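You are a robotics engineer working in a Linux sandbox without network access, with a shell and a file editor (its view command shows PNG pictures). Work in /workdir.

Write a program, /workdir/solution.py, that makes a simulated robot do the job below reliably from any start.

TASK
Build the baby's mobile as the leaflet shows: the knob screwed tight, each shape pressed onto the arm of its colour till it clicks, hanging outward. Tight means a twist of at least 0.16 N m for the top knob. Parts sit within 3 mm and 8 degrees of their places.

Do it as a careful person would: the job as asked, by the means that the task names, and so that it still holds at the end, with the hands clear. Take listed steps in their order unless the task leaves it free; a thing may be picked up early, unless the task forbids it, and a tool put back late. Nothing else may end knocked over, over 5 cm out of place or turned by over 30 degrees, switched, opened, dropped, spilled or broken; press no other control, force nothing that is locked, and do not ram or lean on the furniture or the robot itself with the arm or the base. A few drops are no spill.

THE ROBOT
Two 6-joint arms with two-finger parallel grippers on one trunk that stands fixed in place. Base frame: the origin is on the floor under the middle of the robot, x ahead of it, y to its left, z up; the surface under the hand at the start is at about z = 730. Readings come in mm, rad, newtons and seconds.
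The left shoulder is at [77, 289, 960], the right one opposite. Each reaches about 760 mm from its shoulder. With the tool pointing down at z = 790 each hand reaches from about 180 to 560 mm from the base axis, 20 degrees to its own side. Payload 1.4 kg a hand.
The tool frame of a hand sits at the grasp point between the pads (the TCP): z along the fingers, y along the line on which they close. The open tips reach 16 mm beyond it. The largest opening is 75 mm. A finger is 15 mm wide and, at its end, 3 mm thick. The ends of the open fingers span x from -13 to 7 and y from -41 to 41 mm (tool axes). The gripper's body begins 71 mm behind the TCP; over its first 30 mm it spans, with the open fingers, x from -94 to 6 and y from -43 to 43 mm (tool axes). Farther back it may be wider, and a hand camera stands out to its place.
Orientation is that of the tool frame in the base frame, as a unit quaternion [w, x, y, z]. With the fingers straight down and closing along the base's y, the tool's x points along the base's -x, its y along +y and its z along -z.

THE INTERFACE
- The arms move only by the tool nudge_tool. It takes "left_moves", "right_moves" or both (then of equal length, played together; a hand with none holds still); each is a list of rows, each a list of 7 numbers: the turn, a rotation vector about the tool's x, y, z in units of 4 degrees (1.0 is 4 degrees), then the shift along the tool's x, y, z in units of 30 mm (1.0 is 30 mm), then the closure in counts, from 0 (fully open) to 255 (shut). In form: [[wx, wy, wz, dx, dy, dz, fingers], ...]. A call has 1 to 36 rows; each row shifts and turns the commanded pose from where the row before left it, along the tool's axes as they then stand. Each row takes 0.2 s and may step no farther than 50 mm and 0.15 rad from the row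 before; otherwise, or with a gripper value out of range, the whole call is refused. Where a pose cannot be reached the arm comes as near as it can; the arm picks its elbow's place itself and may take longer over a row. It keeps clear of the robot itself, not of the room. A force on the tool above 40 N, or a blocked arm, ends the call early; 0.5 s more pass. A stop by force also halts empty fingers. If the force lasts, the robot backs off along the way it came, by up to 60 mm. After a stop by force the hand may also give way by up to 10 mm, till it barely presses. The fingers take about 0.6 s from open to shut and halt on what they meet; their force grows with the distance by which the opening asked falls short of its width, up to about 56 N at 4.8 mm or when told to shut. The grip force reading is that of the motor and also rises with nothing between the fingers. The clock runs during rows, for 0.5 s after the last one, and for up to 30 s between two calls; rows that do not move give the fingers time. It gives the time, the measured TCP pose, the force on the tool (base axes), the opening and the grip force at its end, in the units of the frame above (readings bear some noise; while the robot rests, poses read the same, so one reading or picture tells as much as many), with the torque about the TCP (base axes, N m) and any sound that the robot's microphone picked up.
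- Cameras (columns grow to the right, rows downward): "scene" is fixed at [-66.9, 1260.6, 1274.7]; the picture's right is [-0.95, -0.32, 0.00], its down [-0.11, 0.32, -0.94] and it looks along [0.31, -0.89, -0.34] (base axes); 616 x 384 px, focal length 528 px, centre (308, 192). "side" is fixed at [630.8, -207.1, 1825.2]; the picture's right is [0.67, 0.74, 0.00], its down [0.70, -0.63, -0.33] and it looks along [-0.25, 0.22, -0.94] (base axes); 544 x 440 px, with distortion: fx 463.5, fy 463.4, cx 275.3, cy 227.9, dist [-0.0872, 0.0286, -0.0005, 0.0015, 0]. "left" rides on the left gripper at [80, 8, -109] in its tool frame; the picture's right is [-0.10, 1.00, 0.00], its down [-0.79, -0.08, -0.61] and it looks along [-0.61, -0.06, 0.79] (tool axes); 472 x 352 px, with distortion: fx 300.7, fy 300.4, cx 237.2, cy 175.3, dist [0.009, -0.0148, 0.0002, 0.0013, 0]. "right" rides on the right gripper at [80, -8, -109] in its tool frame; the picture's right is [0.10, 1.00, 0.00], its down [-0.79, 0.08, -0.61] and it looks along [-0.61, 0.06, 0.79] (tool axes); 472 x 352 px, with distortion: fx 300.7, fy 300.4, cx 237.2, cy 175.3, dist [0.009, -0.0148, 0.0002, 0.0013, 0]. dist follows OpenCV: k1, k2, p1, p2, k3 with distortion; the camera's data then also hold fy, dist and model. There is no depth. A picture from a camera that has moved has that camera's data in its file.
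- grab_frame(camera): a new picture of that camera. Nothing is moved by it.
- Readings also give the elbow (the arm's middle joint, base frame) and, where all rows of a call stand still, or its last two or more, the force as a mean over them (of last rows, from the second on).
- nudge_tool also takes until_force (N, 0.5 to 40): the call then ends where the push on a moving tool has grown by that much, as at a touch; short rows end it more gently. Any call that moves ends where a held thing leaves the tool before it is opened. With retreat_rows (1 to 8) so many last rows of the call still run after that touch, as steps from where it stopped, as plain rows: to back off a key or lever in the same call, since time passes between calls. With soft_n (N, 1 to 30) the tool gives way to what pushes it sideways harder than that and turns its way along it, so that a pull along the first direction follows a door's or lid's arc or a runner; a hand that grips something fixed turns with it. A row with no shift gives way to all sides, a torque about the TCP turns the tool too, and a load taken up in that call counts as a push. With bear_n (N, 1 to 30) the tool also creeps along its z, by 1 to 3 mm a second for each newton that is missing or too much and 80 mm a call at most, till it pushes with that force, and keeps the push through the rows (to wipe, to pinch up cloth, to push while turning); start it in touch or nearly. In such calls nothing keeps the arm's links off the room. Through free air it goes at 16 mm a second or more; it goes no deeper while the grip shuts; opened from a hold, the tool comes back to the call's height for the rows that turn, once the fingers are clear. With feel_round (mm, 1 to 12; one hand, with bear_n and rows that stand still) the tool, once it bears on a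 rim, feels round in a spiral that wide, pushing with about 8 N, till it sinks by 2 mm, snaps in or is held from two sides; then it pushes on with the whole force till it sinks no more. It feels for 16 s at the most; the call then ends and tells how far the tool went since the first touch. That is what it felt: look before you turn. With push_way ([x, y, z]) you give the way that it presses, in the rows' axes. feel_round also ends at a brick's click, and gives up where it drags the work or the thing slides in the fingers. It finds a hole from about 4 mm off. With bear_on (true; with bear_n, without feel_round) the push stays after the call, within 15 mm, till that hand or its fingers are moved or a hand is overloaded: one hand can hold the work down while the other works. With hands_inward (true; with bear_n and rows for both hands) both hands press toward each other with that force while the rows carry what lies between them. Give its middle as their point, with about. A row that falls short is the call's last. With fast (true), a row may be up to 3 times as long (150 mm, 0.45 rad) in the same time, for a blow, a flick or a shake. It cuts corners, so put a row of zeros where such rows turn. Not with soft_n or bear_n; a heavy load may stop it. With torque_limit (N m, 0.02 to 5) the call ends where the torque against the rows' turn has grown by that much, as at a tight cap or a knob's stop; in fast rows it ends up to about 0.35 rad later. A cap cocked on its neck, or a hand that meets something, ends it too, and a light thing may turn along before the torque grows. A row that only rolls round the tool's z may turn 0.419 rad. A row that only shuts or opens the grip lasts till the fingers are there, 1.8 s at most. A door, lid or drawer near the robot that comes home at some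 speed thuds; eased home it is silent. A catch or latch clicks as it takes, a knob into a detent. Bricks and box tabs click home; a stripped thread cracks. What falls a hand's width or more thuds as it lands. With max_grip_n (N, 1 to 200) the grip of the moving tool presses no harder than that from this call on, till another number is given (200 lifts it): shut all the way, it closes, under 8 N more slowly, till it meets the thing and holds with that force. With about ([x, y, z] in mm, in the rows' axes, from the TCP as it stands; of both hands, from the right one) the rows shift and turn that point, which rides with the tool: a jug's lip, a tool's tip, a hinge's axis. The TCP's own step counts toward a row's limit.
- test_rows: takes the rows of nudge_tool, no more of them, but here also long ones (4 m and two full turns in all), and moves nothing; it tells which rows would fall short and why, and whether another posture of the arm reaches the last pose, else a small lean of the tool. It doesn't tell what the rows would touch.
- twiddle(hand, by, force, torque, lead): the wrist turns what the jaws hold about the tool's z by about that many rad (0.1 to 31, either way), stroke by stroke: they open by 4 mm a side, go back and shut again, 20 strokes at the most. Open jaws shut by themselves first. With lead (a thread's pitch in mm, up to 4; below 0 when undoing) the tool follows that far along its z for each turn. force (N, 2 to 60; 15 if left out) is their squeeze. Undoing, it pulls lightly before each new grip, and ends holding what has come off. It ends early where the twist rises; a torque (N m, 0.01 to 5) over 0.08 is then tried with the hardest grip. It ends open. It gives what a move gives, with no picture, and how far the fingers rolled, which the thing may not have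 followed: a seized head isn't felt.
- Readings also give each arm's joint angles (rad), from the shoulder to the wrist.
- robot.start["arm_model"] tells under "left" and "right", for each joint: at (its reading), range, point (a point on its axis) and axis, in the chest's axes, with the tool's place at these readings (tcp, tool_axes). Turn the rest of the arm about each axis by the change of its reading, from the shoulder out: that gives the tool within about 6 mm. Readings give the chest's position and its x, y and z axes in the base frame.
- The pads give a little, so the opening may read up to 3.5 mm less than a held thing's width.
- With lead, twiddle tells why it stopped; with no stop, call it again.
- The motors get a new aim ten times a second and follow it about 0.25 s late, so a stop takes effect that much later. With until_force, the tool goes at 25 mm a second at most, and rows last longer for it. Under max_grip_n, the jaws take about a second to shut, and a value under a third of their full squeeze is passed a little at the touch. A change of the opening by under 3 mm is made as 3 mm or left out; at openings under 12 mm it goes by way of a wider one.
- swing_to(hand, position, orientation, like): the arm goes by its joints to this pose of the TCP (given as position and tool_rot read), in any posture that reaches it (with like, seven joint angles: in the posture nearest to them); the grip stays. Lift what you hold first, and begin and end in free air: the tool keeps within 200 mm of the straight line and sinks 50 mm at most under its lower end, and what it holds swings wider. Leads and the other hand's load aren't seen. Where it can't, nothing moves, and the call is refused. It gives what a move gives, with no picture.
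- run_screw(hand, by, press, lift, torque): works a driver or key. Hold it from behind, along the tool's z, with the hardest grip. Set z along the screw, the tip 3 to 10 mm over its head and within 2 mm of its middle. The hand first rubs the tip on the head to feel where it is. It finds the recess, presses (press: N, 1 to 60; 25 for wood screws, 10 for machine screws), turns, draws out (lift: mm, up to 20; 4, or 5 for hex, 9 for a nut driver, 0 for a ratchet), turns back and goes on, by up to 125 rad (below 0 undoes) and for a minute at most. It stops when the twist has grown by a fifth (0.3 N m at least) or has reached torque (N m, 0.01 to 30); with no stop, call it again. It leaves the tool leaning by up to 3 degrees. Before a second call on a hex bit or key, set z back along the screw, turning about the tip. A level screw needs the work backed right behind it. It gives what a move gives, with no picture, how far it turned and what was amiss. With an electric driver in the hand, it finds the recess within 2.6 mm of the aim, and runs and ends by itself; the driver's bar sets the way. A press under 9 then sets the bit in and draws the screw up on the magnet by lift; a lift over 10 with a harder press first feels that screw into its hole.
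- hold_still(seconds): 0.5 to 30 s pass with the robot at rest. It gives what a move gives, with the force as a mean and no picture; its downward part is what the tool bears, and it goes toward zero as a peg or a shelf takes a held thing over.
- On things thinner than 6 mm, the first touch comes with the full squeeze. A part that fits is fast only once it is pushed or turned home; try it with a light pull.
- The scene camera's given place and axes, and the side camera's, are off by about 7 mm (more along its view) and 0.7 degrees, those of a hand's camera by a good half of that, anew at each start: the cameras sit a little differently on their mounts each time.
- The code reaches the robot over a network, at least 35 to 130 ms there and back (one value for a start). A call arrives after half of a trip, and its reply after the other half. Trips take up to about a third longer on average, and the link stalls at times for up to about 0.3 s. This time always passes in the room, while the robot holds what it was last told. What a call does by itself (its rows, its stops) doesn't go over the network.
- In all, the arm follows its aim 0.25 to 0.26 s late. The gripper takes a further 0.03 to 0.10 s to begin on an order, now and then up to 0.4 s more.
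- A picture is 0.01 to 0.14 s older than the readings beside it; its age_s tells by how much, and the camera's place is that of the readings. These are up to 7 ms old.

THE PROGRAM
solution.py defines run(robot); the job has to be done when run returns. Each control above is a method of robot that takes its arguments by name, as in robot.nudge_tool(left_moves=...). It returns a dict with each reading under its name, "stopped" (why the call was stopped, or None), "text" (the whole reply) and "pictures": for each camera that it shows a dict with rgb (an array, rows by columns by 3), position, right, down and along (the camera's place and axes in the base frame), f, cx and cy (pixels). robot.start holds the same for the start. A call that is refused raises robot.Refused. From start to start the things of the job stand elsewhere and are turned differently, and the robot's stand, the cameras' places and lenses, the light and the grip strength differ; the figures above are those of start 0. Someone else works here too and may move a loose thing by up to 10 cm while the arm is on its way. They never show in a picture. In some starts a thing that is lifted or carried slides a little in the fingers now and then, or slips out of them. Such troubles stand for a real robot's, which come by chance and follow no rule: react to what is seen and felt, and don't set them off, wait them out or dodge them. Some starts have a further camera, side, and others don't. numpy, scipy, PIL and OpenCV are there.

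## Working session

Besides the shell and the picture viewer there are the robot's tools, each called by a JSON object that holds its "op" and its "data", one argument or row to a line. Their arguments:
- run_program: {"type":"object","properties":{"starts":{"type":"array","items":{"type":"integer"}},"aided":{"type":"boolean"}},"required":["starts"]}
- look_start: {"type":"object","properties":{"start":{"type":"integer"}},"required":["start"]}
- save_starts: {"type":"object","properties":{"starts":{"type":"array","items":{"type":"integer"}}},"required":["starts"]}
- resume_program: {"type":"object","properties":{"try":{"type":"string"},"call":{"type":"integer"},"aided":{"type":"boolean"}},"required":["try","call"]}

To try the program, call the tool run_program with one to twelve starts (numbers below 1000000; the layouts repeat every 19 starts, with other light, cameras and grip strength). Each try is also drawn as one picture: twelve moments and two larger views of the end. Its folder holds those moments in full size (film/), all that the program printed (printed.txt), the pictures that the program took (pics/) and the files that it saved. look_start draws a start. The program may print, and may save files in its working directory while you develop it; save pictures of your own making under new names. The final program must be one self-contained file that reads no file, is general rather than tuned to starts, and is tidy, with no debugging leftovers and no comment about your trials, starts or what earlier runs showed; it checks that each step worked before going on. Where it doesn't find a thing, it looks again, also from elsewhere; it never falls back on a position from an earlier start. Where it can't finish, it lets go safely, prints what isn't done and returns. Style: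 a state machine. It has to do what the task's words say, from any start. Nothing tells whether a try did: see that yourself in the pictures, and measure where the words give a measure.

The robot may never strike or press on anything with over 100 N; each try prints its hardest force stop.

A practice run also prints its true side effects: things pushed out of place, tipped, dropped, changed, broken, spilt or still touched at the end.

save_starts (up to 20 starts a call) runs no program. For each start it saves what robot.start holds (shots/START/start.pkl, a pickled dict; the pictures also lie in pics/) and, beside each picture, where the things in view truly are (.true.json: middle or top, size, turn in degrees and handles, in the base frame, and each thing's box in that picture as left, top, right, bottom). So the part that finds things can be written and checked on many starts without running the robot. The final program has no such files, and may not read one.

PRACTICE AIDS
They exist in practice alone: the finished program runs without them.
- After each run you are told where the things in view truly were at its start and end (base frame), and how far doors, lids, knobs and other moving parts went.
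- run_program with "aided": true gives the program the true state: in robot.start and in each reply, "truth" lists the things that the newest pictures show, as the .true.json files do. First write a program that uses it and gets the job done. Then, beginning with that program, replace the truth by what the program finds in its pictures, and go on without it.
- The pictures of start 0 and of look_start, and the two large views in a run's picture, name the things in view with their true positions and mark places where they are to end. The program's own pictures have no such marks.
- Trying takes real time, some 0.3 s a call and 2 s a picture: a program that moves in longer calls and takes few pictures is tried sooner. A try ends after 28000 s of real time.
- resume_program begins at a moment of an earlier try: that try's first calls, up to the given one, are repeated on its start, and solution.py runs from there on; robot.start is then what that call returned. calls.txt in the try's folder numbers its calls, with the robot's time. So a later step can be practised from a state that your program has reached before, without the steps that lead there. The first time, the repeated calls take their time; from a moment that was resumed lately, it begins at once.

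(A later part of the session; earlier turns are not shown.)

View /workdir/v/a.png

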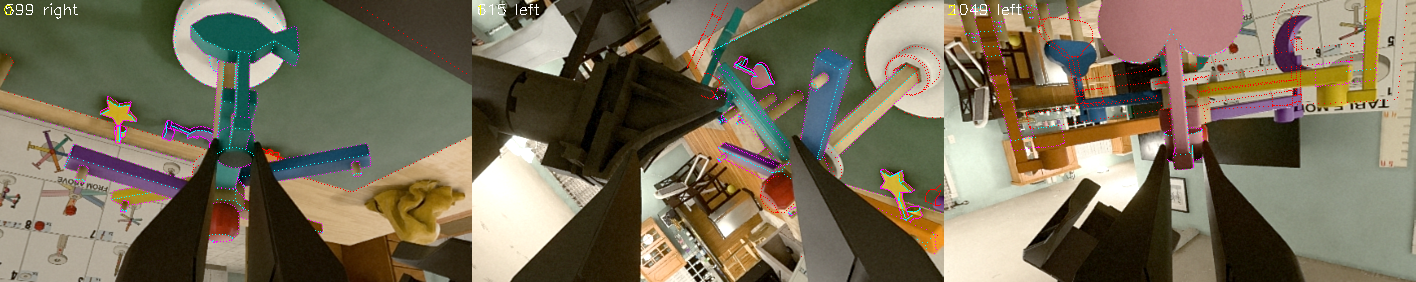

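```bash
cd /workdir && python3 - <<'EOF'
exec(open('dev/ed.py').read())
sub('''        """Follows these things, the board and the largest first. Then seeks those that have moved, or notes them as missed."""
        names = [name for name in names if self.in_view(name) > 0.08]
        names.sort(key=lambda name: -np.inf if name == "board" else -self.extent(name))
''','''        """Follows these things, the largest first. Then seeks those that have moved, or notes them as missed."""
        names = sorted((name for name in names if self.in_view(name) > 0.08), key=self.extent, reverse=True)
''')
EOF
dev/two.sh dev/z5.py 048_start109 048_start111 048_start85 048_start104 048_start107 048_start103 047_start90 047_start89 047_start72 048_start101 2>&1 | grep -v "^recapture\|^regain"; sed -n 118,234p src/c_mesh.py
```

```text
048_start109 33 old 6 new 0 [] 0.39s
048_start111 9 old 2 new 0 [] 0.31s
048_start85 42 old 1 new 0 [] 0.45s
048_start104 46 old 6 new 4 [(606, 239, 515), (615, 391, 319), (1049, 1732, 1208), (1058, 1496, 1147)] 0.61s
048_start107 50 old 1 new 0 [] 0.49s
048_start103 45 old 2 new 0 [] 0.38s
047_start90 39 old 3 new 2 [(744, 471, 471), (763, 605, 581)] 0.42s
047_start89 79 old 6 new 4 [(884, 329, 339), (907, 338, 337), (935, 322, 321), (962, 335, 337)] 0.45s
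047_start72 37 old 1 new 1 [(715, 878, 326)] 0.37s
048_start101 35 old 3 new 0 [] 0.48s
            down = hull.equations[k, :3]
            pose = shift(z=-hull.equations[k, 3]) @ swing(down, -UP)
            points, centre = carried(pose, self.verts), carried(pose, self.mass_centre)
            footprint = cv2.convexHull(points[points[:, 2] < 0.3, :2].astype(np.float32))
            alike = (abs(down[2] + other[2, 2]) < 0.1 if self.yaw_period < 360 else down @ other[2, :3] < -0.98
                     for other in found)
            steady = cv2.pointPolygonTest(footprint, centre[:2].tolist(), True) > 0.05 * heights[k]
            if steady and not any(alike) and not (self.reversible and down[2] > 0.9):
                found.append(pose)
        return found


def first_hit(rays, verts, faces):
    """For rays (x / z, y / z) and a mesh in a camera's frame, the depth at which each ray meets it, or infinity."""
    a, b, c = verts[faces].transpose(1, 0, 2)
    sides = np.stack([np.cross(b, c), np.cross(c, a), np.cross(a, b)])
    volume = np.sum(a * sides[0], 1)
    front = (volume < -1e-9) & (np.maximum(np.maximum(a[:, 2], b[:, 2]), c[:, 2]) > 0)
    if not front.any():
        return np.full(len(rays), np.inf)
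    weights = np.column_stack([rays, np.ones(len(rays))]) @ (sides[:, front] / volume[front, None]).transpose(0, 2, 1)
    return 1 / np.maximum(np.where(weights.min(0) >= 0, weights.sum(0), 0).max(1), 1e-12)


# ---------------------------------------------------------------------------------------------------------------------
# The things

COLOURS = ["dark", "green", "wood", "white", "pink", "red", "orange", "yellow", "teal", "blue", "purple", "steel"]
TABLE_Z, BOARD_Z = 730.0, 739.0
BOARD_HALF = np.array([460.0, 170.0])
POSTS = [(x, y) for x in (215, 300, 385) for y in (-35, 95)]
POST_HEIGHT, LEAFLET_LEAN = 85.0, spin(LEFT, 27)
FOOT_RADIUS, BOSS_TOP, SOCKET_DEPTH = 62.0, 42.0, 30.0
MAST_SHOULDER, SPIGOT_TOP, STUD_TOP = 160.0, 196.0, 210.0
DISC_HEIGHT, ARM_HEIGHT, BAR_TOP, PIN_RADIUS, PIN_TOP = 8.0, 10.0, 9.5, 105.0, 19.2
CAP_RADIUS, CAP_HEIGHT, PLATE_X = 9.0, 12.5, 19.0
# The arms from the lowest to the highest, each with its colours toward +x and -x, and its yaw in degrees.
ARMS = {"yellow/blue arm": ("yellow", "blue", 180), "pink/teal arm": ("pink", "teal", 240),
        "orange/purple arm": ("orange", "purple", 300)}
SHAPES = {"cloud": "blue", "fish": "teal", "moon": "purple", "star": "yellow", "heart": "pink", "sun": "orange"}
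PARTS = ["foot", "mast", "disc", *ARMS, "knob", *SHAPES]


def arc(radius, start, end, count, centre=(0, -53.9)):
    angle = np.linspace(start, end, count) * DEGREE
    return np.column_stack([radius * np.cos(angle), radius * np.sin(angle)]) + centre


def plate_outline(shape):
    """The outline of a shape's plate in y and z, with the origin in the mouth of its cap."""
    if shape in ("star", "sun"):
        points, outer, inner = (5, 27.6, 13.8) if shape == "star" else (10, 26.7, 20.0)
        return arc(np.tile([outer, inner], points), 90, 450 - 180 / points, 2 * points)
    if shape == "heart":
        t = np.arange(28) * 2 * np.pi / 28
        rise = 13 * np.cos(t) - 5 * np.cos(2 * t) - 2 * np.cos(3 * t) - np.cos(4 * t)
        return np.column_stack([26.2 * np.sin(t) ** 3, 1.61 * rise - 49.8])
    if shape == "moon":
        return np.concatenate([arc(25.8, 55.3, 304.7, 17, (-0.2, -53.9)), arc(21.2, 252, 108, 9, (14.4, -53.9))])
    if shape == "cloud":
        half = np.array([(3.5, -31.8), (7.5, -33.1), (12.8, -38.5), (17.6, -40.7), (22.4, -44.4), (27.1, -50.0),
                         (27.9, -57.0), (24.1, -62.8), (16.3, -64.6)])
        return np.concatenate([half, half[::-1] * (-1, 1)])
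    return [(27.7, -49.2), (21.1, -39.9), (10.8, -34.9), (-3.0, -34.1), (-15.2, -46.0), (-27.7, -37.4), (-27.7, -60.1),
            (-15.1, -52.1), (-2.6, -62.5), (10.9, -63.1), (21.3, -57.5)]


def build_models():
    foot = [ring(48, z, radius) for z, radius in ((1.6, 62), (23, 62), (25.6, 59.5), (25.8, 22), (41, 22), (42, 21))]
    socket = [ring(48, z, flats=flats) for z, flats in ((42, 23.5), (39.6, 20.7), (1.6, 20.7))]
    mast = [ring(6, z, flats=flats) for z, flats in ((0, 20.1), (160, 20.1), (160, 14.1), (196, 14.1))]
    disc = [ring(36, 0, 26), ring(36, 8, 26), ring(36, 8, flats=14.4), ring(36, 0, flats=14.4)]
    hub = [ring(6, z, flats=flats) for z, flats in ((0, 32.4), (10, 32.4), (10, 14.4), (0, 14.4))]
    knob = [ring(24, z, radius) for z, radius in ((0, 11.1), (4.8, 14.5), (19, 14.5), (25, 10.1))]
    posts = [(put(shift(x, y), solid), "wood") for x, y in POSTS
             for solid in (cylinder(9, 0, POST_HEIGHT), cylinder(2.4, POST_HEIGHT, 96, 6))]
    models = {
        "board": Model([(box(-456, 456, -166, 166, -0.1, 0), "green")] + posts, 8),
        "leaflet": Model([(put(LEAFLET_LEAN, box(0, 2, -210, 210, 0, 297)), "white")], 10),
        "foot": Model([(loft(*foot, *socket, hollow=True), "white"), (cylinder(59.5, 0, 1.6, 24), "dark")], 6, 15, 60,
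                      (0, 0, 0, 0, 0, 0.52)),
        "mast": Model([(loft(*mast), "wood"), (cylinder(2.5, 196, STUD_TOP), "steel")], 3, np.inf, 60, (0, 0, 30, 0, 0, 0)),
        "disc": Model([(loft(*disc, hollow=True), "white")], 3.5, 15, 60, (0, 0, 0, 0, 0, 0.52), True),
        "knob": Model([(loft(*knob), "red")], 3, 0, 15)}
    for name, (ahead, behind, _) in ARMS.items():
        bars = [(box(16.2, 115, -8.9, 8.9, 0.5, 9.5), ahead), (box(-115, -16.2, -8.9, 8.9, 0.5, 9.5), behind)]
        pins = [(put(shift(x), cylinder(2.7, 9.5, PIN_TOP)), "wood") for x in (PIN_RADIUS, -PIN_RADIUS)]
        models[name] = Model(bars + [(loft(*hub, hollow=True), "wood")] + pins, 3, slide=(20, 0, 0, 0, 0, 0))
    upright = frame(turn=[[0, 0, 1], [1, 0, 0], [0, 1, 0]])
    for name, colour in SHAPES.items():
        solids = [cylinder(CAP_RADIUS, 0, CAP_HEIGHT, 18), box(7, 22.7, -3.9, 3.9, 5.6, 11.9),
                  box(15.8, 22.2, -2.8, 2.8, -45.6, 6), put(upright, prism(plate_outline(name), 15.3, 22.8))]
        models[name] = Model([(solid, colour) for solid in solids], 2)
    return models


MODELS = build_models()
# Sections through a finger from its root to its tip: z, the x of its back and front, the y of its inside and outside.
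FINGER = [(-57.8, -95.8, 7.8, 2.0, 23.5), (-50, -66.8, 6.3, 2.4, 22.7), (-19.6, -36.6, 6.5, 1.1, 10.2),
          (-12.7, -29.2, 6.2, 0.7, 7.5), (2.2, -16.4, 6.2, 0.0, 4.6), (14.2, -5.0, 5.8, 0.0, 2.8)]
FINGER_REACH = 16.0


def finger_sections(opening, sign):
    sections = [np.array([(back, inner, z), (front, inner, z), (front, outer, z), (back, outer, z)])
                for z, back, front, inner, outer in FINGER]
    return [((section + (0, opening / 2, 0)) * (1, sign, 1))[::sign] for section in sections]


@lru_cache(maxsize=None)
def gripper_model(opening):
    """What a camera sees of a gripper whose fingers are this far apart."""
    fingers = [loft(*finger_sections(opening, sign)) for sign in (1, -1)]
    body = [box(-95, 10, -50, 50, -90, -64), put(shift(-44), cylinder(30, -200, -90, 8))]
    return Model([(solid, "dark") for solid in fingers + body], 3)
```

```bash
cd /workdir && wc -l src/* && cat src/i_job.py
```

```text
   103 src/a_head.py
    80 src/b_kin.py
   234 src/c_mesh.py
   207 src/d_est.py
   580 src/e_vis.py
   567 src/f_plan.py
   273 src/g_move.py
    55 src/h_look.py
   674 src/i_job.py
  2773 total
# ---------------------------------------------------------------------------------------------------------------------
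# The job

PATIENCE = 9  # how many setbacks are borne for one part
THREAD_PITCH = 1.25
TIGHT = 0.33  # N m: the reading that proves the knob tight; about 0.1 of it is the wrist's own friction
WEDGED = 20.0  # N: open fingers that feel more than this have run against something
EMPTY = 1.5  # fingers that are closer than this hold nothing
HOVER = 3.5  # how far over its guide a part is aligned
MAST_PLAY = 1.6  # degrees by which the mast can lean in its socket
KNOB_OPENING = 52.0
KNOB_WAIST = 12 * UP
LONG_STROKE = 200  # degrees
MOST_STROKES = 80
SEARCH_SPOTS = [np.array([x, y, BOARD_Z]) for x in (250.0, 400.0, 550.0, 690.0) for y in range(-600, 601, 150)]


class State(Enum):
    SURVEY = auto()
    CHOOSE = auto()
    LOCATE = auto()
    PICK = auto()
    CARRY = auto()
    LAY = auto()
    SLIDE_ON = auto()
    START_THREAD = auto()
    HANG_ON = auto()
    PRESS = auto()
    RELEASE = auto()
    VERIFY = auto()
    TIGHTEN = auto()
    STROKE = auto()
    TURN = auto()
    INSPECT = auto()
    RECOVER = auto()
    FINISH = auto()


class Job:
    """The state machine. Each state is a method of the same name that gives the next one."""

    def __init__(self, robot):
        self.cell = Cell(robot)
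        self.world, self.hands = self.cell.world, self.cell.hands
        self.state, self.part, self.plan, self.hand = State.SURVEY, None, None, self.hands["left"]
        self.sought, self.site, self.turn_left = None, None, 0.0
        self.stroke_start, self.strokes, self.proofs = None, 0, 0
        self.engaged = self.tight = self.upright = self.inspected = False
        self.setbacks, self.shunned = Counter(), {name: [] for name in PARTS}

    def step(self):
        try:
            self.state = getattr(self, self.state.name.lower())()
        except (Setback, self.cell.robot.Refused) as trouble:
            print(f"{self.state.name.lower()} ({self.part}): {trouble}")
            self.setbacks[self.part] += 1
            self.state = State.RECOVER

    # -- Taking stock

    def survey(self):
        """Calibrates the cameras, and looks over the whole table."""
        world, hands = self.world, self.hands.values()
        for hand in hands:
            hand.travel(view_joints(world, hand.side, *OVERVIEW))
        for hand in hands:
            hand.open(22)
            sight = hand.sight()
            sight.calibrate_mount()
            sight.calibrate_colours()
            hand.open()
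        sights = [hand.sight() for hand in hands]
        for sight in sights:
            sight.calibrate_mount()
        if not find_board(world, sights):
            raise Setback("no board in sight")
        for sight in sights:
            sight.study()
            sight.note_clutter()
        for hand in hands:
            for view in VIEWS:
                hand.travel(view_joints(world, hand.side, *view))
                sights.append(hand.look())
                sights[-1].note_clutter()
            hand.travel(PARKED)
        find_leaflet(world, sights)
        return State.CHOOSE

    def choose(self):
        """Finds the next step from what the world holds."""
        world, quitting = self.world, max(self.setbacks.values(), default=0) > PATIENCE
        if self.holding():
            self.sought = "foot"
            return State.CARRY if quitting or self.part == "foot" or "foot" in world.sure else State.LOCATE
        if quitting:
            return State.FINISH
        if "board" not in world:
            return State.SURVEY
        for self.sought in PARTS:
            if not (world.built_in(self.sought) or self.sought in world.sure):
                self.part = self.sought
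                return State.LOCATE
        if self.site is None:
            self.site = choose_site(world)
        if self.foot_astray():
            return self.choose_for_site()
        for self.part in ("mast", "disc", *ARMS, "knob"):
            if not world.built_in(self.part):
                return self.take_up(self.planner().plan(self.goals(), world.pose("foot")[:3, 3]))
        shapes = [name for name in SHAPES if not world.built_in(name)]
        if not self.tight or not (shapes or self.upright):
            self.part = "knob"
            return State.TIGHTEN
        if shapes:
            self.part = shapes[0]
            self.turn_left, name, plan = plan_shapes(world, shapes, self.shunned) or (0, shapes[0], None)
            self.part = "knob" if self.turn_left else name
            return State.TURN if self.turn_left else self.take_up(plan)
        return State.FINISH if self.inspected else State.INSPECT

    def foot_astray(self):
        return self.world.loose("foot") and norm(self.world.pose("foot")[:3, 3] - self.site) > 20

    def choose_for_site(self):
        """Clears the foot's site, and fetches the parts that the mobile would shut in. Then brings the foot there."""
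        world = self.world
        for self.part in PARTS[1:]:
            if crowding(world, self.part, self.site) > 0 or shut_in(world, self.part, self.site):
                later = goals_of(moved_foot(world, frame(self.site)), "mast") if self.part == "mast" else []
                rests = resting_places(world, self.part, self.site, MODELS[self.part].rests())
                plan = self.planner().detour(rests, later) or self.planner().detour(rests, [])
                if plan or off_things(world, [self.part], self.site) < FOOT_RADIUS + 8:
                    return self.take_up(plan)
        self.part = "foot"
        return self.take_up(self.planner().plan(self.goals(), self.site))

    def planner(self, held_by=None, squeeze=0.0):
        return Planner(self.world, self.part, held_by, self.shunned[self.part], squeeze)

    def goals(self):
        if self.part == "foot":
            return [Place(frame(self.site) @ spin(UP, yaw)) for yaw in range(0, 360, 30)]
        return goals_of(self.world, self.part)

    def take_up(self, plan):
        """Sets out on a transfer. If there is none, the part is first brought to a handier place."""
        if plan is None and self.part != "foot":
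            self.setbacks[self.part] += 1
            for squeeze in (0, 1.5, 3, 4.5, 6):
                plan = plan or self.planner(squeeze=squeeze).plan([], self.site)
        if plan is None:
            raise Setback("no grasp in reach")
        self.plan, self.hand = plan, self.hands[plan.side]
        return State.PICK

    def holding(self):
        return bool(self.world.children(self.hand.side))

    def view(self, spot, distances):
        """Looks down on a spot with the nearer hand, or else with the other. None if neither can."""
        empty = [hand for hand in self.hands.values() if not self.world.children(hand.side)]
        for hand in sorted(empty, key=lambda hand: norm(spot - SHOULDERS[hand.side])):
            hand.open()
            if norm((spot - hand.other.pose[:3, 3])[:2]) < 260:
                hand.other.travel(PARKED, polite=True)
            lean, sought = np.append(RANDOM.normal(0, 0.2, 2), 1), self.world.mobile() if self.sought == "foot" else [self.sought]
            joints = hand.vantage(spot + 12 * UP, distances, lean, 55, through=sought)
            if joints is not None:
                hand.travel(joints, polite=True)
                sight = hand.look()
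                sight.review()
                return sight
        return None

    def locate(self):
        """Takes close looks at the part till it is sure how it lies. If it isn't there, searches the whole table."""
        world, name = self.world, self.sought
        distances = (270, 380) if name in ARMS or name in ("mast", "foot") else (200, 340)
        if world.children(name):
            return self.locate_mobile()
        tried, spots = [], list(SEARCH_SPOTS)
        usual = world.hints[name][0] if world.hints[name] else world.pose("board")[:3, 3]
        while name not in world.sure:
            if name in world:
                sights = [self.view(world.middle(name), distances) for _ in range(3) if name in world and name not in world.sure]
                if name in world and any(name in sight.matches for sight in sights if sight):
                    world.sure.add(name)
                elif name in world:
                    world.forget(name)
                continue
            hints = [hint for hint in world.hints[name] if sum(norm(hint - spot) < 60 for spot in tried) < 2]
            if hints and len(tried) < 8 + 2 * (len(SEARCH_SPOTS) - len(spots)):
                spot = max(hints, key=lambda hint: sum(norm(hint - other) < 45 for other in hints)
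                           + min(0, off_edge(world, hint)) / 40)
            elif spots:
                spot = spots.pop(np.argmin([norm(spot - usual) for spot in spots]))
            else:
                self.setbacks[name] += PATIENCE // 2
                raise Setback("not found")
            tried.append(spot)
            self.view(spot, distances)
        return State.CHOOSE

    def locate_mobile(self):
        for _ in range(6):
            self.view(self.world.pose("foot")[:3, 3] + 90 * UP, (380, 480))
            if "foot" in self.world.sure:
                return State.CHOOSE
        raise Setback("the mobile doesn't show as it was built")

    # -- Picking, carrying and laying down

    def pick(self):
        world, name, plan, hand = self.world, self.part, self.plan, self.hand
        planned, point = world.pose(name), carried(inverse(plan.grasp), plan.point)
        hand.open(plan.width + 2 * FINGER_PLAY)
        hand.travel(hand.reach(planned @ plan.grasp @ shift(z=-BACK_OFF)))
        seen = name in hand.look().matches
        if name not in world or norm(world.middle(name) - carried(planned, MODELS[name].middle)) > 9:
            world.sure.discard(name)
            raise Setback("it has been moved")
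        self.shunned[name].append(plan)
        hand.line(self.grasp_pose() @ shift(z=-20))
        if not (name in hand.look().matches or seen) or name not in world:
            raise Setback("it doesn't show where the hand expects it")
        hand.settle(self.grasp_pose() @ shift(z=-20), point, 1.2, 3)
        tool = self.grasp_pose()
        hand.line(shift(z=1) @ tool, 8, free=False)
        for attempt in range(8):
            log('near grasp', hand.miss(tool, point))
            if norm(hand.miss(tool, point)) < 1.2 + 0.25 * attempt or norm(hand.force) > WEDGED:
                break
            hand.shove(hand.miss(tool, point) * (0.5 if attempt else 0.9), point)
        log('at grasp', hand.miss(tool, point), hand.force)
        if norm(hand.miss(tool, point)) > 5 or norm(hand.force) > WEDGED:
            raise Setback("the fingers don't get round it")
        hand.grip()
        log('gripped', hand.opening, plan.width)
        if not EMPTY < hand.opening < plan.width + 5:
            raise Setback(f"the fingers are {hand.opening:.0f} mm apart, not {plan.width:.0f}")
        self.engaged = self.cell.clicked = False
        world.attach(name, hand.side, spread(1.5, 1.5, 2, 2) if plan.firm else spread(2.5, 2.5, 7, 7))
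        hand.line(shift(z=LIFT) @ hand.pose, 8, free=False)
        hand.learn(1.0)
        missed = hand.look().missed
        if hand.opening < EMPTY or (name in missed and missed[name].filled < 0.2):
            world.forget(name)
            raise Setback("it hasn't come up with the hand")
        log('lifted', hand.opening, between(inverse(plan.grasp), world.value[name]) * (1, 1, 1, 57, 57, 57))
        if name not in missed:
            self.shunned[name].pop()
        return State.CARRY

    def grasp_pose(self):
        return self.world.pose(self.part) @ self.plan.grasp

    def check_load(self):
        """Looks at the held part, which has to sit in the hand as planned if it is to be put on its seat."""
        if self.hand.opening < EMPTY:
            raise Setback("it has slipped out")
        for _ in range(2):
            sight = self.hand.look()
            if self.plan.goal.seat is None or (self.part not in sight.missed and self.hand.opening > self.plan.width - 6.5):
                return sight
        self.give_up_grasp("it doesn't sit in the hand as it should")

    def give_up_grasp(self, why):
        """Marks the grasp as unfit, so that the part is laid down and taken in another way."""
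        self.shunned[self.part].append(self.plan)
        self.plan = self.plan._replace(firm=False)
        raise Setback(why)

    def carry(self):
        """Plans anew for the part as it sits in the fingers, and takes it over its goal."""
        world, hand, goal = self.world, self.hand, self.plan.goal
        blocked = self.part == "mast" and self.foot_astray() if goal.seat else self.place_taken()
        goals = self.goals() if goal.seat or self.part == "foot" else [goal]
        site = world.pose("foot")[:3, 3] if world.children("foot") else self.site
        plan = self.planner(self.plan).plan([] if blocked or self.setbacks[self.part] > PATIENCE else goals, site)
        if plan is None:
            raise Setback("there is no place for it")
        self.plan = plan
        hand.travel(hand.reach(self.over_goal(plan.goal.rise + 5)))
        self.check_load()
        if plan.goal.seat is None:
            return State.LAY
        self.check_seat()
        return State.HANG_ON if self.part in SHAPES else State.START_THREAD if self.part == "knob" else State.SLIDE_ON

    def place_taken(self):
        loose = [name for name in self.world.things() if self.world.loose(name)]
        return off_things(self.world, loose, carried(self.goal_pose(), MODELS[self.part].cloud)).min() < 3

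    def goal_pose(self):
        seat = self.plan.goal.seat
        return self.world.pose(seat.parent) @ seat.pose if seat else self.plan.goal.pose

    def over_goal(self, height):
        """The tool's pose with which the part is this far over its goal."""
        goal = self.goal_pose()
        way = goal[:3, 2] if self.plan.goal.seat else UP
        return frame(height * way) @ goal @ inverse(self.world.value[self.part])

    def misfit(self):
        return between(self.goal_pose(), self.world.pose(self.part))

    def mouth(self):
        """The held part's origin in the tool frame."""
        return self.world.value[self.part][:3, 3]

    def let_go(self):
        self.hand.open(self.hand.opening + 3 + 2 * FINGER_PLAY)

    def lay(self):
        world, name, hand = self.world, self.part, self.hand
        if self.place_taken():
            raise Setback("its place has been taken")
        hand.line(self.over_goal(6))
        hand.settle(self.over_goal(6), self.mouth(), 2, 2)
        if name == "foot":
            hand.droop = DROOP
        hand.line(self.over_goal(-0.7), 4, free=False)
< truncated lines 334-395 >
...h())[:2])
            if max(miss - 0.2, self.weakest()[1]) < 0.5 + 0.1 * attempt and norm(self.misfit()[3:]) < 1.5 * DEGREE:
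                return

    def guided(self, depth):
        return self.misfit()[2] < self.plan.goal.seat.entry - 0.55 * depth and norm(self.misfit()[:2]) < 3

    def mast_lifted(self):
        """Whether the mast has come up with the held part."""
        world, before = self.world, copy.deepcopy(self.world.__dict__)
        world.loosen("mast", spread(0, 4, 0, 0) + 4 * WOBBLE)
        self.hand.other.look()
        self.hand.look()
        risen = (world.value["mast"] - upright(world.value["mast"]))[2, 3]
        world.__dict__ = before
        log('risen %.1f' % risen, full('mast'))
        return risen > 2.5

    def guide_on(self, depth, pecks):
        """Lowers the part by some depth onto the guide of its seat. While it lands on top of it, tries again.

        That it has gone on is felt, or else seen; a shape's pin yields too easily to be felt. The part may also catch
        on its guide just as the hand rises again.
        """
        hand, goal = self.hand, self.plan.goal
        self.watch_seat()
        hand.other.look()
        self.check_seat()
        hand.settle(self.over_goal(goal.rise - 5), self.mouth(), 1.2, 3)
        self.check_fit(0.2)
        for peck in range(pecks):
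            self.align(goal.seat.entry + HOVER, RANDOM.normal(0, min(0.15 * peck, 0.7), 3) * (1, 1, 0))
            drop = self.misfit()[2] - goal.seat.entry + depth + 1.5
            hand.shove(-drop * UP, self.mouth())
            log('peck', peck, self.misfit() * (1, 1, 1, 57, 57, 57), hand.force)
            if not (self.cell.clicked or (self.part not in SHAPES and self.guided(depth) and hand.force[2] < 2)):
                self.check_fit(1)
            self.engaged = self.cell.clicked or self.guided(depth)
            if not self.engaged:
                hand.shove(drop * UP, self.mouth())
                self.engaged = self.cell.clicked or (self.part != "mast" and self.mast_lifted())
                if self.engaged:
                    hand.shove(-drop * UP, self.mouth())
            if self.engaged:
                return
        self.give_up_grasp("it doesn't go onto its seat")

    def slide_on(self):
        """The mast is pushed down to the bottom of its socket; the disc and the arms slide home once they are guided."""
        hand, entry = self.hand, self.plan.goal.seat.entry
        self.guide_on(6, 6)
        lowest = 0 if self.part == "mast" else max(0, entry - 14)
        hand.line(self.over_goal(lowest), 4, free=False)
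        for newtons in (3, 5, 5, 8, 8, 8):
            log('slid', self.misfit() * (1, 1, 1, 57, 57, 57), hand.force)
            if self.misfit()[2] < lowest + 2:
                break
            hand.push(self.over_goal(max(lowest, self.misfit()[2] - 4)), -newtons * UP, self.mouth())
            self.check_fit(0.5)
        hand.push(self.over_goal(max(0, self.misfit()[2])), 0 * UP, self.mouth())
        return State.RELEASE

    def start_thread(self):
        """Lowers the knob onto its stud, and gives it a first stroke."""
        hand = self.hand
        self.guide_on(4.5, 14)
        hand.sweep(stroke_from(self.world, hand.side, self.goal_pose(), self.over_goal(0), 120, BACK_OFF), -3 * UP)
        hand.push(hand.pose, 0 * UP, self.mouth())
        return State.RELEASE

    def hang_on(self):
        """Lowers a shape's cap over its pin."""
        self.upright = self.inspected = False
        self.guide_on(6.5, 8)
        return State.PRESS

    def press(self):
        """Presses the cap ever harder till it clicks, and rocks it in case it binds.

        The hand aims at where the pin gets as the mast leans and turns in its socket, and pushes somewhat toward the
        foot, lest it tip.
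        """
        world, hand, seat = self.world, self.hand, self.plan.goal.seat
        mast, outward = world.value["mast"], (world.value[seat.parent] @ seat.pose)[:3, 0]
        way = world.pose("mast")[:3, :3] @ (-0.25 * outward) - UP
        rocks = [np.eye(4)] + [spin(axis, degrees) for axis in (LEFT, AHEAD) for degrees in (2.5, -2.5)]
        for newtons, rock in [(8, rocks[0]), (12, rocks[0]), *product((16, 22, 28), rocks)]:
            if self.cell.clicked or norm(hand.force) > 32:
                break
            world.reset("mast", leaning(mast, outward, MAST_PLAY + 0.06 * newtons), 4 * WOBBLE)
            along = spin(UP, np.clip(0.7 * self.misfit()[1], -2.5, 2.5))
            tool = self.goal_pose() @ shift(z=2) @ along @ rock @ inverse(world.value[self.part])
            hand.push(tool, newtons * way, self.mouth(), 5)
            log('press', newtons, self.cell.clicked, self.misfit() * (1, 1, 1, 57, 57, 57), hand.force @ self.goal_pose()[:3, :3], full('foot'), full('mast'))
        world.reset("mast", leaning(mast, outward, MAST_PLAY), 4 * WOBBLE)
        hand.push(self.over_goal(0 if self.cell.clicked else 2), -UP, self.mouth(), 8)
        return State.RELEASE

    def release(self):
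        """Lets go of a part on its seat. One that may have taken hold there is never lifted."""
        world, name, hand, seat = self.world, self.part, self.hand, self.plan.goal.seat
        height_doubt = 0.2 if self.cell.clicked else 2 + max(0, self.misfit()[2]) / 2
        self.let_go()
        world.rest("foot")
        world.add(name, seat.parent, seat.pose, spread(0.2, 1 if name == "knob" else height_doubt, 0.7, 2))
        world.loosen("mast", 4 * WOBBLE)
        hand.line(hand.pose @ shift(z=-BACK_OFF))
        return State.VERIFY

    def verify(self):
        """Checks that the part is on its seat. If it has stopped short of it, it counts as loose and is picked again."""
        world, name, hand, seat = self.world, self.part, self.hand, self.plan.goal.seat
        hand.look()
        hand.other.look()
        for _ in range(3):
            if not world.best_view[name] or world.doubt(seat.parent, name)[2, 2] > 0.7 ** 2:
                self.watch(world.pose(name)[:3, 3], 0.3, (200, 380), avoid=[UP], through=(name, seat.parent))
                hand.other.look()
        log('seated', self.misfit() * (1, 1, 1, 57, 57, 57), world.pose('mast')[:2, 2] * 57, world.doubt(seat.parent, name)[2, 2] ** 0.5)
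        if not world.best_view[name]:
            world.forget(name)
            raise Setback("it doesn't show on its seat")
        if not self.cell.clicked and self.misfit()[2] > (0.8 if name in SHAPES else 4):
            world.attach(name, None, PLAY)
            self.give_up_grasp("it hasn't gone home")
        if name in SHAPES and not self.cell.clicked:
            print(f"The {name} sits home, though no click was heard.")
        world.sure.add(name)
        return State.CHOOSE

    # -- Turning the knob, and with it the mobile

    def come_over_knob(self, degrees):
        """Brings a hand over the knob, to the start of its best stroke of at most these degrees."""
        world = self.world
        level = world.pose("foot") @ upright(world.value["mast"]) @ world.value["knob"] @ frame(KNOB_WAIST)
        side, self.stroke_start = plan_stroke(world, level, degrees)
        if side is None:
            raise Setback("no hand reaches the knob")
        hand, planned = self.hands[side], carried(world.pose("knob"), KNOB_WAIST)
        self.hand = hand
        hand.open(KNOB_OPENING)
        hand.travel(hand.reach(frame(planned - level[:3, 3]) @ self.stroke_start @ shift(z=-KNOB_BACK_OFF)))
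        hand.look()
        if "foot" not in world.sure or norm(carried(world.pose("knob"), KNOB_WAIST) - planned) > 9:
            raise Setback("the mobile isn't where it was")

    def take_knob(self, degrees):
        """Grips the knob. Gives the tool's poses in a stroke of at most these degrees, with the mast upright."""
        world, hand, centre = self.world, self.hand, carried(self.world.pose("knob"), KNOB_WAIST)
        self.strokes += 1
        if self.strokes > MOST_STROKES:
            raise Setback("the strokes don't get anywhere")
        tool = frame(centre - carried(self.stroke_start, PAD)) @ self.stroke_start
        hand.line(tool, 8)
        hand.settle(tool, PAD, 1.3, 3)
        hand.grip()
        log('top grip', hand.opening, self.cell.reply[hand.side + '_finger_force'])
        if abs(hand.opening - 28) > 4.5:
            raise Setback("the knob isn't between the fingers")
        tool = frame((world.pose("foot")[:3, 3] - centre) * (1, 1, 0)) @ tool
        stroke = stroke_from(world, hand.side, world.pose("foot"), tool, degrees, KNOB_BACK_OFF, 0.06)
        if STROKE_STEP * len(stroke) < min(45, degrees):
            raise Setback("the hand can't turn the knob from here")
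        return stroke

    def turned_since(self, yaw, hands):
        """Looks how the mobile stands. Gives the degrees by which it has turned clockwise from this yaw."""
        sights = [hand.sight() for hand in hands]
        if not any(sight.find_mobile(15) for sight in sights):
            raise Setback("the mobile's arms don't show")
        for sight in sights:
            sight.study()
        return (yaw - yaw_of(self.world.pose("mast")) + 30) % 360 - 30

    def tighten(self):
        """Brings one hand over the knob, and the other to where it can watch.

        This is done once more at the end, since the strokes also set the mast upright.
        """
        world, self.proofs = self.world, 0
        self.come_over_knob(LONG_STROKE)
        stroke = stroke_from(world, self.hand.side, world.pose("knob"), self.stroke_start, LONG_STROKE, KNOB_BACK_OFF)
        postures = [self.hand.reach(tool) for tool in stroke[::6]]
        self.watch(world.middle("knob") - 20 * UP, 0.6, (320, 430), through=PARTS, others=postures)
        self.hand.other.look()
        return State.STROKE

    def stroke(self):
        """Turns the knob once. It is tight when it is down and has twice withstood the twist that is asked for.

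        The foot slips on the felt only at a greater twist than that, the more so as the hand bears down on it.
        """
        world, hand = self.world, self.hand
        stroke = self.take_knob(75 if self.proofs else LONG_STROKE)
        hand.sweep(stroke, (-7 if self.proofs else -2) * UP)
        strained, degrees = hand.torque[2] > TIGHT, STROKE_STEP * (len(stroke) - 1)
        log('stroke', len(stroke), hand.force, hand.torque)
        if self.proofs:
            hand.push(stroke[-1], 0 * UP, PAD)
        hand.open(KNOB_OPENING)
        world.value["knob"] = shift(z=max(STACK_TOP, world.value["knob"][2, 3] - THREAD_PITCH * degrees / 360))
        world.loosen("knob", spread(0, 0.4, 0.2, 0))
        world.loosen("mast", WOBBLE)
        dragged = self.turned_since(yaw_of(world.pose("mast")), (hand.other, hand))
        log('turned %.0f of %.0f' % (dragged, degrees), 'knob', world.value['knob'][:3, 3], 'foot', world.pose('foot')[:3, 3], world.pose('mast')[:2, 2] * 57, full('knob'))
        self.proofs += (strained or dragged > 12) and world.value["knob"][2, 3] < STACK_TOP + 1.5
        if self.proofs == 2:
            self.tight = self.upright = True
            hand.line(hand.pose @ shift(z=-KNOB_BACK_OFF))
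            return State.CHOOSE
        hand.sweep([*stroke[::-3], stroke[0]], fast=True)
        return State.STROKE

    def turn(self):
        """Turns the mobile on the felt by its tight knob, on which the fingers slip a little.

        As it turns it slides easily, and is drawn back toward its site.
        """
        world, yaw, wanted = self.world, yaw_of(self.world.pose("mast")), min(self.turn_left + STROKE_STEP, LONG_STROKE)
        self.come_over_knob(wanted)
        hand, stroke = self.hand, self.take_knob(wanted)
        degrees = STROKE_STEP * (len(stroke) - 2)
        pull = (self.site - world.pose("foot")[:3, 3]) * (1, 1, 0)
        pull *= min(1, degrees / 15 / (norm(pull) + 1e-6))
        stroke = [frame(pull * part) @ tool for part, tool in zip(np.linspace(0, 1, len(stroke)), stroke)]
        world.loosen("foot", spread(3, 0, 0, 6))
        world.value["foot"] = frame(pull) @ world.value["foot"] @ spin(UP, -degrees)
        world.reset("mast", upright(world.value["mast"]), 4 * WOBBLE)
        hand.sweep(stroke)
        log('hub stroke', degrees, self.turn_left, hand.force, hand.torque, hand.miss(stroke[-1], PAD))
        hand.settle(stroke[-1], PAD, 1.0, 2)
        hand.open(KNOB_OPENING)
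        hand.line(hand.pose @ shift(z=-KNOB_BACK_OFF))
        self.turn_left -= self.turned_since(yaw, [hand])
        log('after turn', world.pose('foot')[:3, 3], world.pose('mast')[:2, 2] * 57, full('foot'), full('mast'), self.turn_left)
        if self.turn_left > 10:
            return State.TURN
        world.sure.discard("foot")
        return State.CHOOSE

    # -- Ending

    def inspect(self):
        """Looks at the mobile from both sides: every shape has to hang on its pin."""
        world, seen = self.world, set()
        for name in SHAPES:
            if name not in seen:
                self.part = self.sought = name
                sights = [self.view(world.middle(name) + 30 * UP, (230, 380)) for _ in range(2)]
                seen.update(*(sight.matches for sight in sights if sight))
            if name not in seen:
                world.forget(name)
                raise Setback("it doesn't hang on its pin any more")
        self.inspected = True
        return State.CHOOSE

    def recover(self):
        """Frees the hand, and gives up the belief in a load that isn't there. A part just let go is still verified."""
        world, hand = self.world, self.hand
        if self.setbacks[self.part] > PATIENCE + 5:
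            return State.FINISH
        hand.play([], rest=2)
        if self.holding() and hand.opening < EMPTY:
            world.forget(self.part)
        if self.holding() and self.plan.goal.seat and (self.engaged or self.cell.clicked):
            return State.RELEASE
        if not self.holding() and hand.closure == 255:
            self.let_go()
        with suppress(Setback):
            hand.withdraw()
        if "board" in world:
            hand.look()
        if world.built_in(self.part):
            return State.CHOOSE if self.part in world.sure else State.VERIFY
        world.sure.discard(self.part)
        return State.CHOOSE

    def finish(self):
        """Sets down what is still held, and takes the hands clear."""
        for hand in self.hands.values():
            with suppress(Setback, self.cell.robot.Refused):
                for name in self.world.children(hand.side):
                    hand.set_down()
                    self.world.forget(name)
                hand.open()
                hand.withdraw()
                hand.travel(PARKED, polite=True)
        undone = [name for name in PARTS[1:] if not self.world.built_in(name)] + ["tightening the knob"] * (not self.tight)
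        print("Not done: " + ", ".join(undone) if undone else "The mobile is built.")
        return None
```

```bash
cd /workdir && sed -n 325,398p src/i_job.py && cat src/h_look.py
```

```text
        world.add(name, None, self.plan.goal.pose, spread(3, 3, 4, 4))
        if name == "foot":
            world.rest(name)
        hand.line(hand.pose @ shift(z=-BACK_OFF))
        hand.look().review()
        return State.CHOOSE

    # -- Putting parts on their seats

    def weakest(self):
        """The level direction in which the part's place over its seat is least sure, and the deviation in it."""
        turn = self.world.pose(self.part)[:2, :3]
        values, vectors = np.linalg.eigh(turn @ self.world.doubt(self.plan.goal.seat.parent, self.part)[:3, :3] @ turn.T)
        return np.append(vectors[:, 1], 0), np.sqrt(values[1])

    def watch(self, point, rise=0.7, distances=(230, 400), **options):
        """Brings the other hand to where it sees a point from the side."""
        other = self.hand.other
        other.open()
        way = unit((SHOULDERS[other.side] - point) * (1, 1, 0)) + rise * UP
        joints = other.vantage(point, distances, way, 70, **options)
        log('vantage', joints)
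        other.travel(PARKED if joints is None else joints, polite=True)

    def watch_seat(self):
        seat, ends = self.plan.goal.seat, (self.over_goal(0), self.over_goal(0) @ shift(z=-BACK_OFF))
        self.watch(carried(self.goal_pose(), seat.entry * UP), avoid=[self.weakest()[0]], through=(self.part, seat.parent),
                   others=[self.hand.reach(end) for end in ends])

    def check_seat(self):
        if self.plan.goal.seat.parent not in self.world or norm(between(self.plan.goal.pose, self.goal_pose())[:3]) > 35:
            self.world.sure.discard("foot")
            raise Setback("its seat has moved")
        if "foot" not in self.world.sure and self.part != "mast":
            raise Setback("its seat isn't where it was")

    def check_fit(self, jolt):
        """Looks at the part and its seat with both cameras, after a touch that may have shifted both by this much."""
        pivot = adjoint(inverse(self.world.value[self.part]) @ shift(z=8))[:, 4] * 3 * DEGREE
        self.world.loosen(self.part, jolt ** 2 * (spread(0.5, 0.5, 0.5, 0.5) + np.outer(pivot, pivot)))
        if self.part != "mast":
            self.world.loosen("mast", jolt ** 2 * 4 * WOBBLE)
        if self.part in SHAPES:
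            self.world.loosen(self.plan.goal.seat.parent, jolt ** 2 * spread(0, 0, 0.3, 0.7))
        sights = self.check_load(), self.hand.other.look()
        if any(sight.confirms() for sight in sights):
            self.world.sure.add("foot")
        self.check_seat()
        log('fit', self.misfit() * (1, 1, 1, 57, 57, 57), '%.2f' % self.weakest()[1], self.hand.force, 'mast', twist(self.world.pose('mast'))[:2], self.world.pose('mast')[:2, 2] * 57)

    def align(self, height, aside):
        """Holds the part over its seat, and corrects its place by both cameras."""
        hand = self.hand
        hand.line(frame(aside) @ self.over_goal(height), 6)
        for attempt in range(5):
            hand.settle(frame(aside) @ self.over_goal(height), self.mouth(), 0.6, 4)
            if attempt and self.weakest()[1] > 0.5:
                self.watch_seat()
            self.check_fit(0.2)
            miss = norm(hand.miss(frame(aside) @ self.over_goal(height), self.mouth())[:2])
            if max(miss - 0.2, self.weakest()[1]) < 0.5 + 0.1 * attempt and norm(self.misfit()[3:]) < 1.5 * DEGREE:
                return

    def guided(self, depth):
        return self.misfit()[2] < self.plan.goal.seat.entry - 0.55 * depth and norm(self.misfit()[:2]) < 3

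    def mast_lifted(self):
        """Whether the mast has come up with the held part."""
        world, before = self.world, copy.deepcopy(self.world.__dict__)
        world.loosen("mast", spread(0, 4, 0, 0) + 4 * WOBBLE)
        self.hand.other.look()
        self.hand.look()
        risen = (world.value["mast"] - upright(world.value["mast"]))[2, 3]
        world.__dict__ = before
# ---------------------------------------------------------------------------------------------------------------------
# Looking round

# Where the left hand's camera stands and what it looks at; the right hand's views are the mirror image.
OVERVIEW = (250, 300, 1130), (470, 300)
VIEWS = [((300, 200, 1080), (450, 30)), ((390, 230, 1040), (620, 150)), ((380, 380, 1050), (570, 470)),
         ((300, 390, 1060), (330, 430)), ((300, 250, 1060), (320, 210))]


def view_joints(world, side, eye, target):
    """The readings at which a hand's camera stands at the eye and has the target in the middle of its view."""
    eye, target = (np.array(point) * (1, SIDES[side], 1) for point in (eye, (*target, BOARD_Z)))
    along = unit(target - eye)
    right = unit(np.cross(UP, target - SHOULDERS[side]))
    right = unit(right - along * (right @ along))
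    camera = frame(eye, np.stack([right, np.cross(along, right), along], 1)) @ spin(AHEAD, -10)
    return np.clip(world.joints_for(side, camera @ inverse(world.value[side, "camera"])), LOWEST + 0.05, HIGHEST - 0.05)


def find_board(world, sights):
    """Puts the board over the felt that the pictures show, with its posts at the end where they fit best."""
    points = np.concatenate([sight.felt() for sight in sights])
    if len(points) < 500:
        return False
    corners = cv2.boxPoints(cv2.minAreaRect(points[:, :2].astype(np.float32))).astype(float)
    length = max(corners[1] - corners[0], corners[2] - corners[1], key=norm)
    best = 0, None
    for way in (length, -length):
        pose = frame((*corners.mean(0), BOARD_Z), UP * np.arctan2(way[1], way[0]))
        world.add("board", None, pose, spread(30, 0.01, 0.01, 3))
        matches = [sight.compare("board") for sight in sights]
        best = max(best, (sum(match.support * match.length for match in matches if convincing(match)), pose),
                   key=lambda entry: entry[0])
    world.forget("board")
    if best[1] is not None:
        world.add("board", None, best[1], spread(30, 0.01, 0.01, 3))
    return "board" in world


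def find_leaflet(world, sights):
    """Puts the leaflet where the pictures are white on it and not white round it."""
    def sheet(ys, zs):
        return carried(LEAFLET_LEAN, np.array([(0, y, z) for y in ys for z in zs], float))

    inside = sheet((-203, -190, -100, 0, 100, 190, 203), (6, 30, 90, 160))
    outside = np.concatenate([sheet((-230, -217, 217, 230), (6, 30, 90, 160)), sheet(range(-200, 201, 100), (-8, -20))])
    best, scatter = np.array([680.0, 0, 0]), np.array([70, 150, 8 * DEGREE])
    for _ in range(6):
        tries = best + scatter * RANDOM.standard_normal((700, 3))
        poses = np.array([frame((x, y, TABLE_Z), UP * yaw) for x, y, yaw in tries])
        on, off = (points @ poses[:, :3, :3].transpose(0, 2, 1) + poses[:, None, :3, 3] for points in (inside, outside))
        score = sum(sight.whiteness(on).sum(1) - (sight.whiteness(off) > 0).sum(1) for sight in sights)
        best, scatter = tries[np.argsort(score)[-4:]].mean(0), scatter / 2
    if score.max() > 25:
        world.add("leaflet", None, frame((*best[:2], TABLE_Z), UP * best[2]), spread(3, 0.5, 0.5, 1))
```

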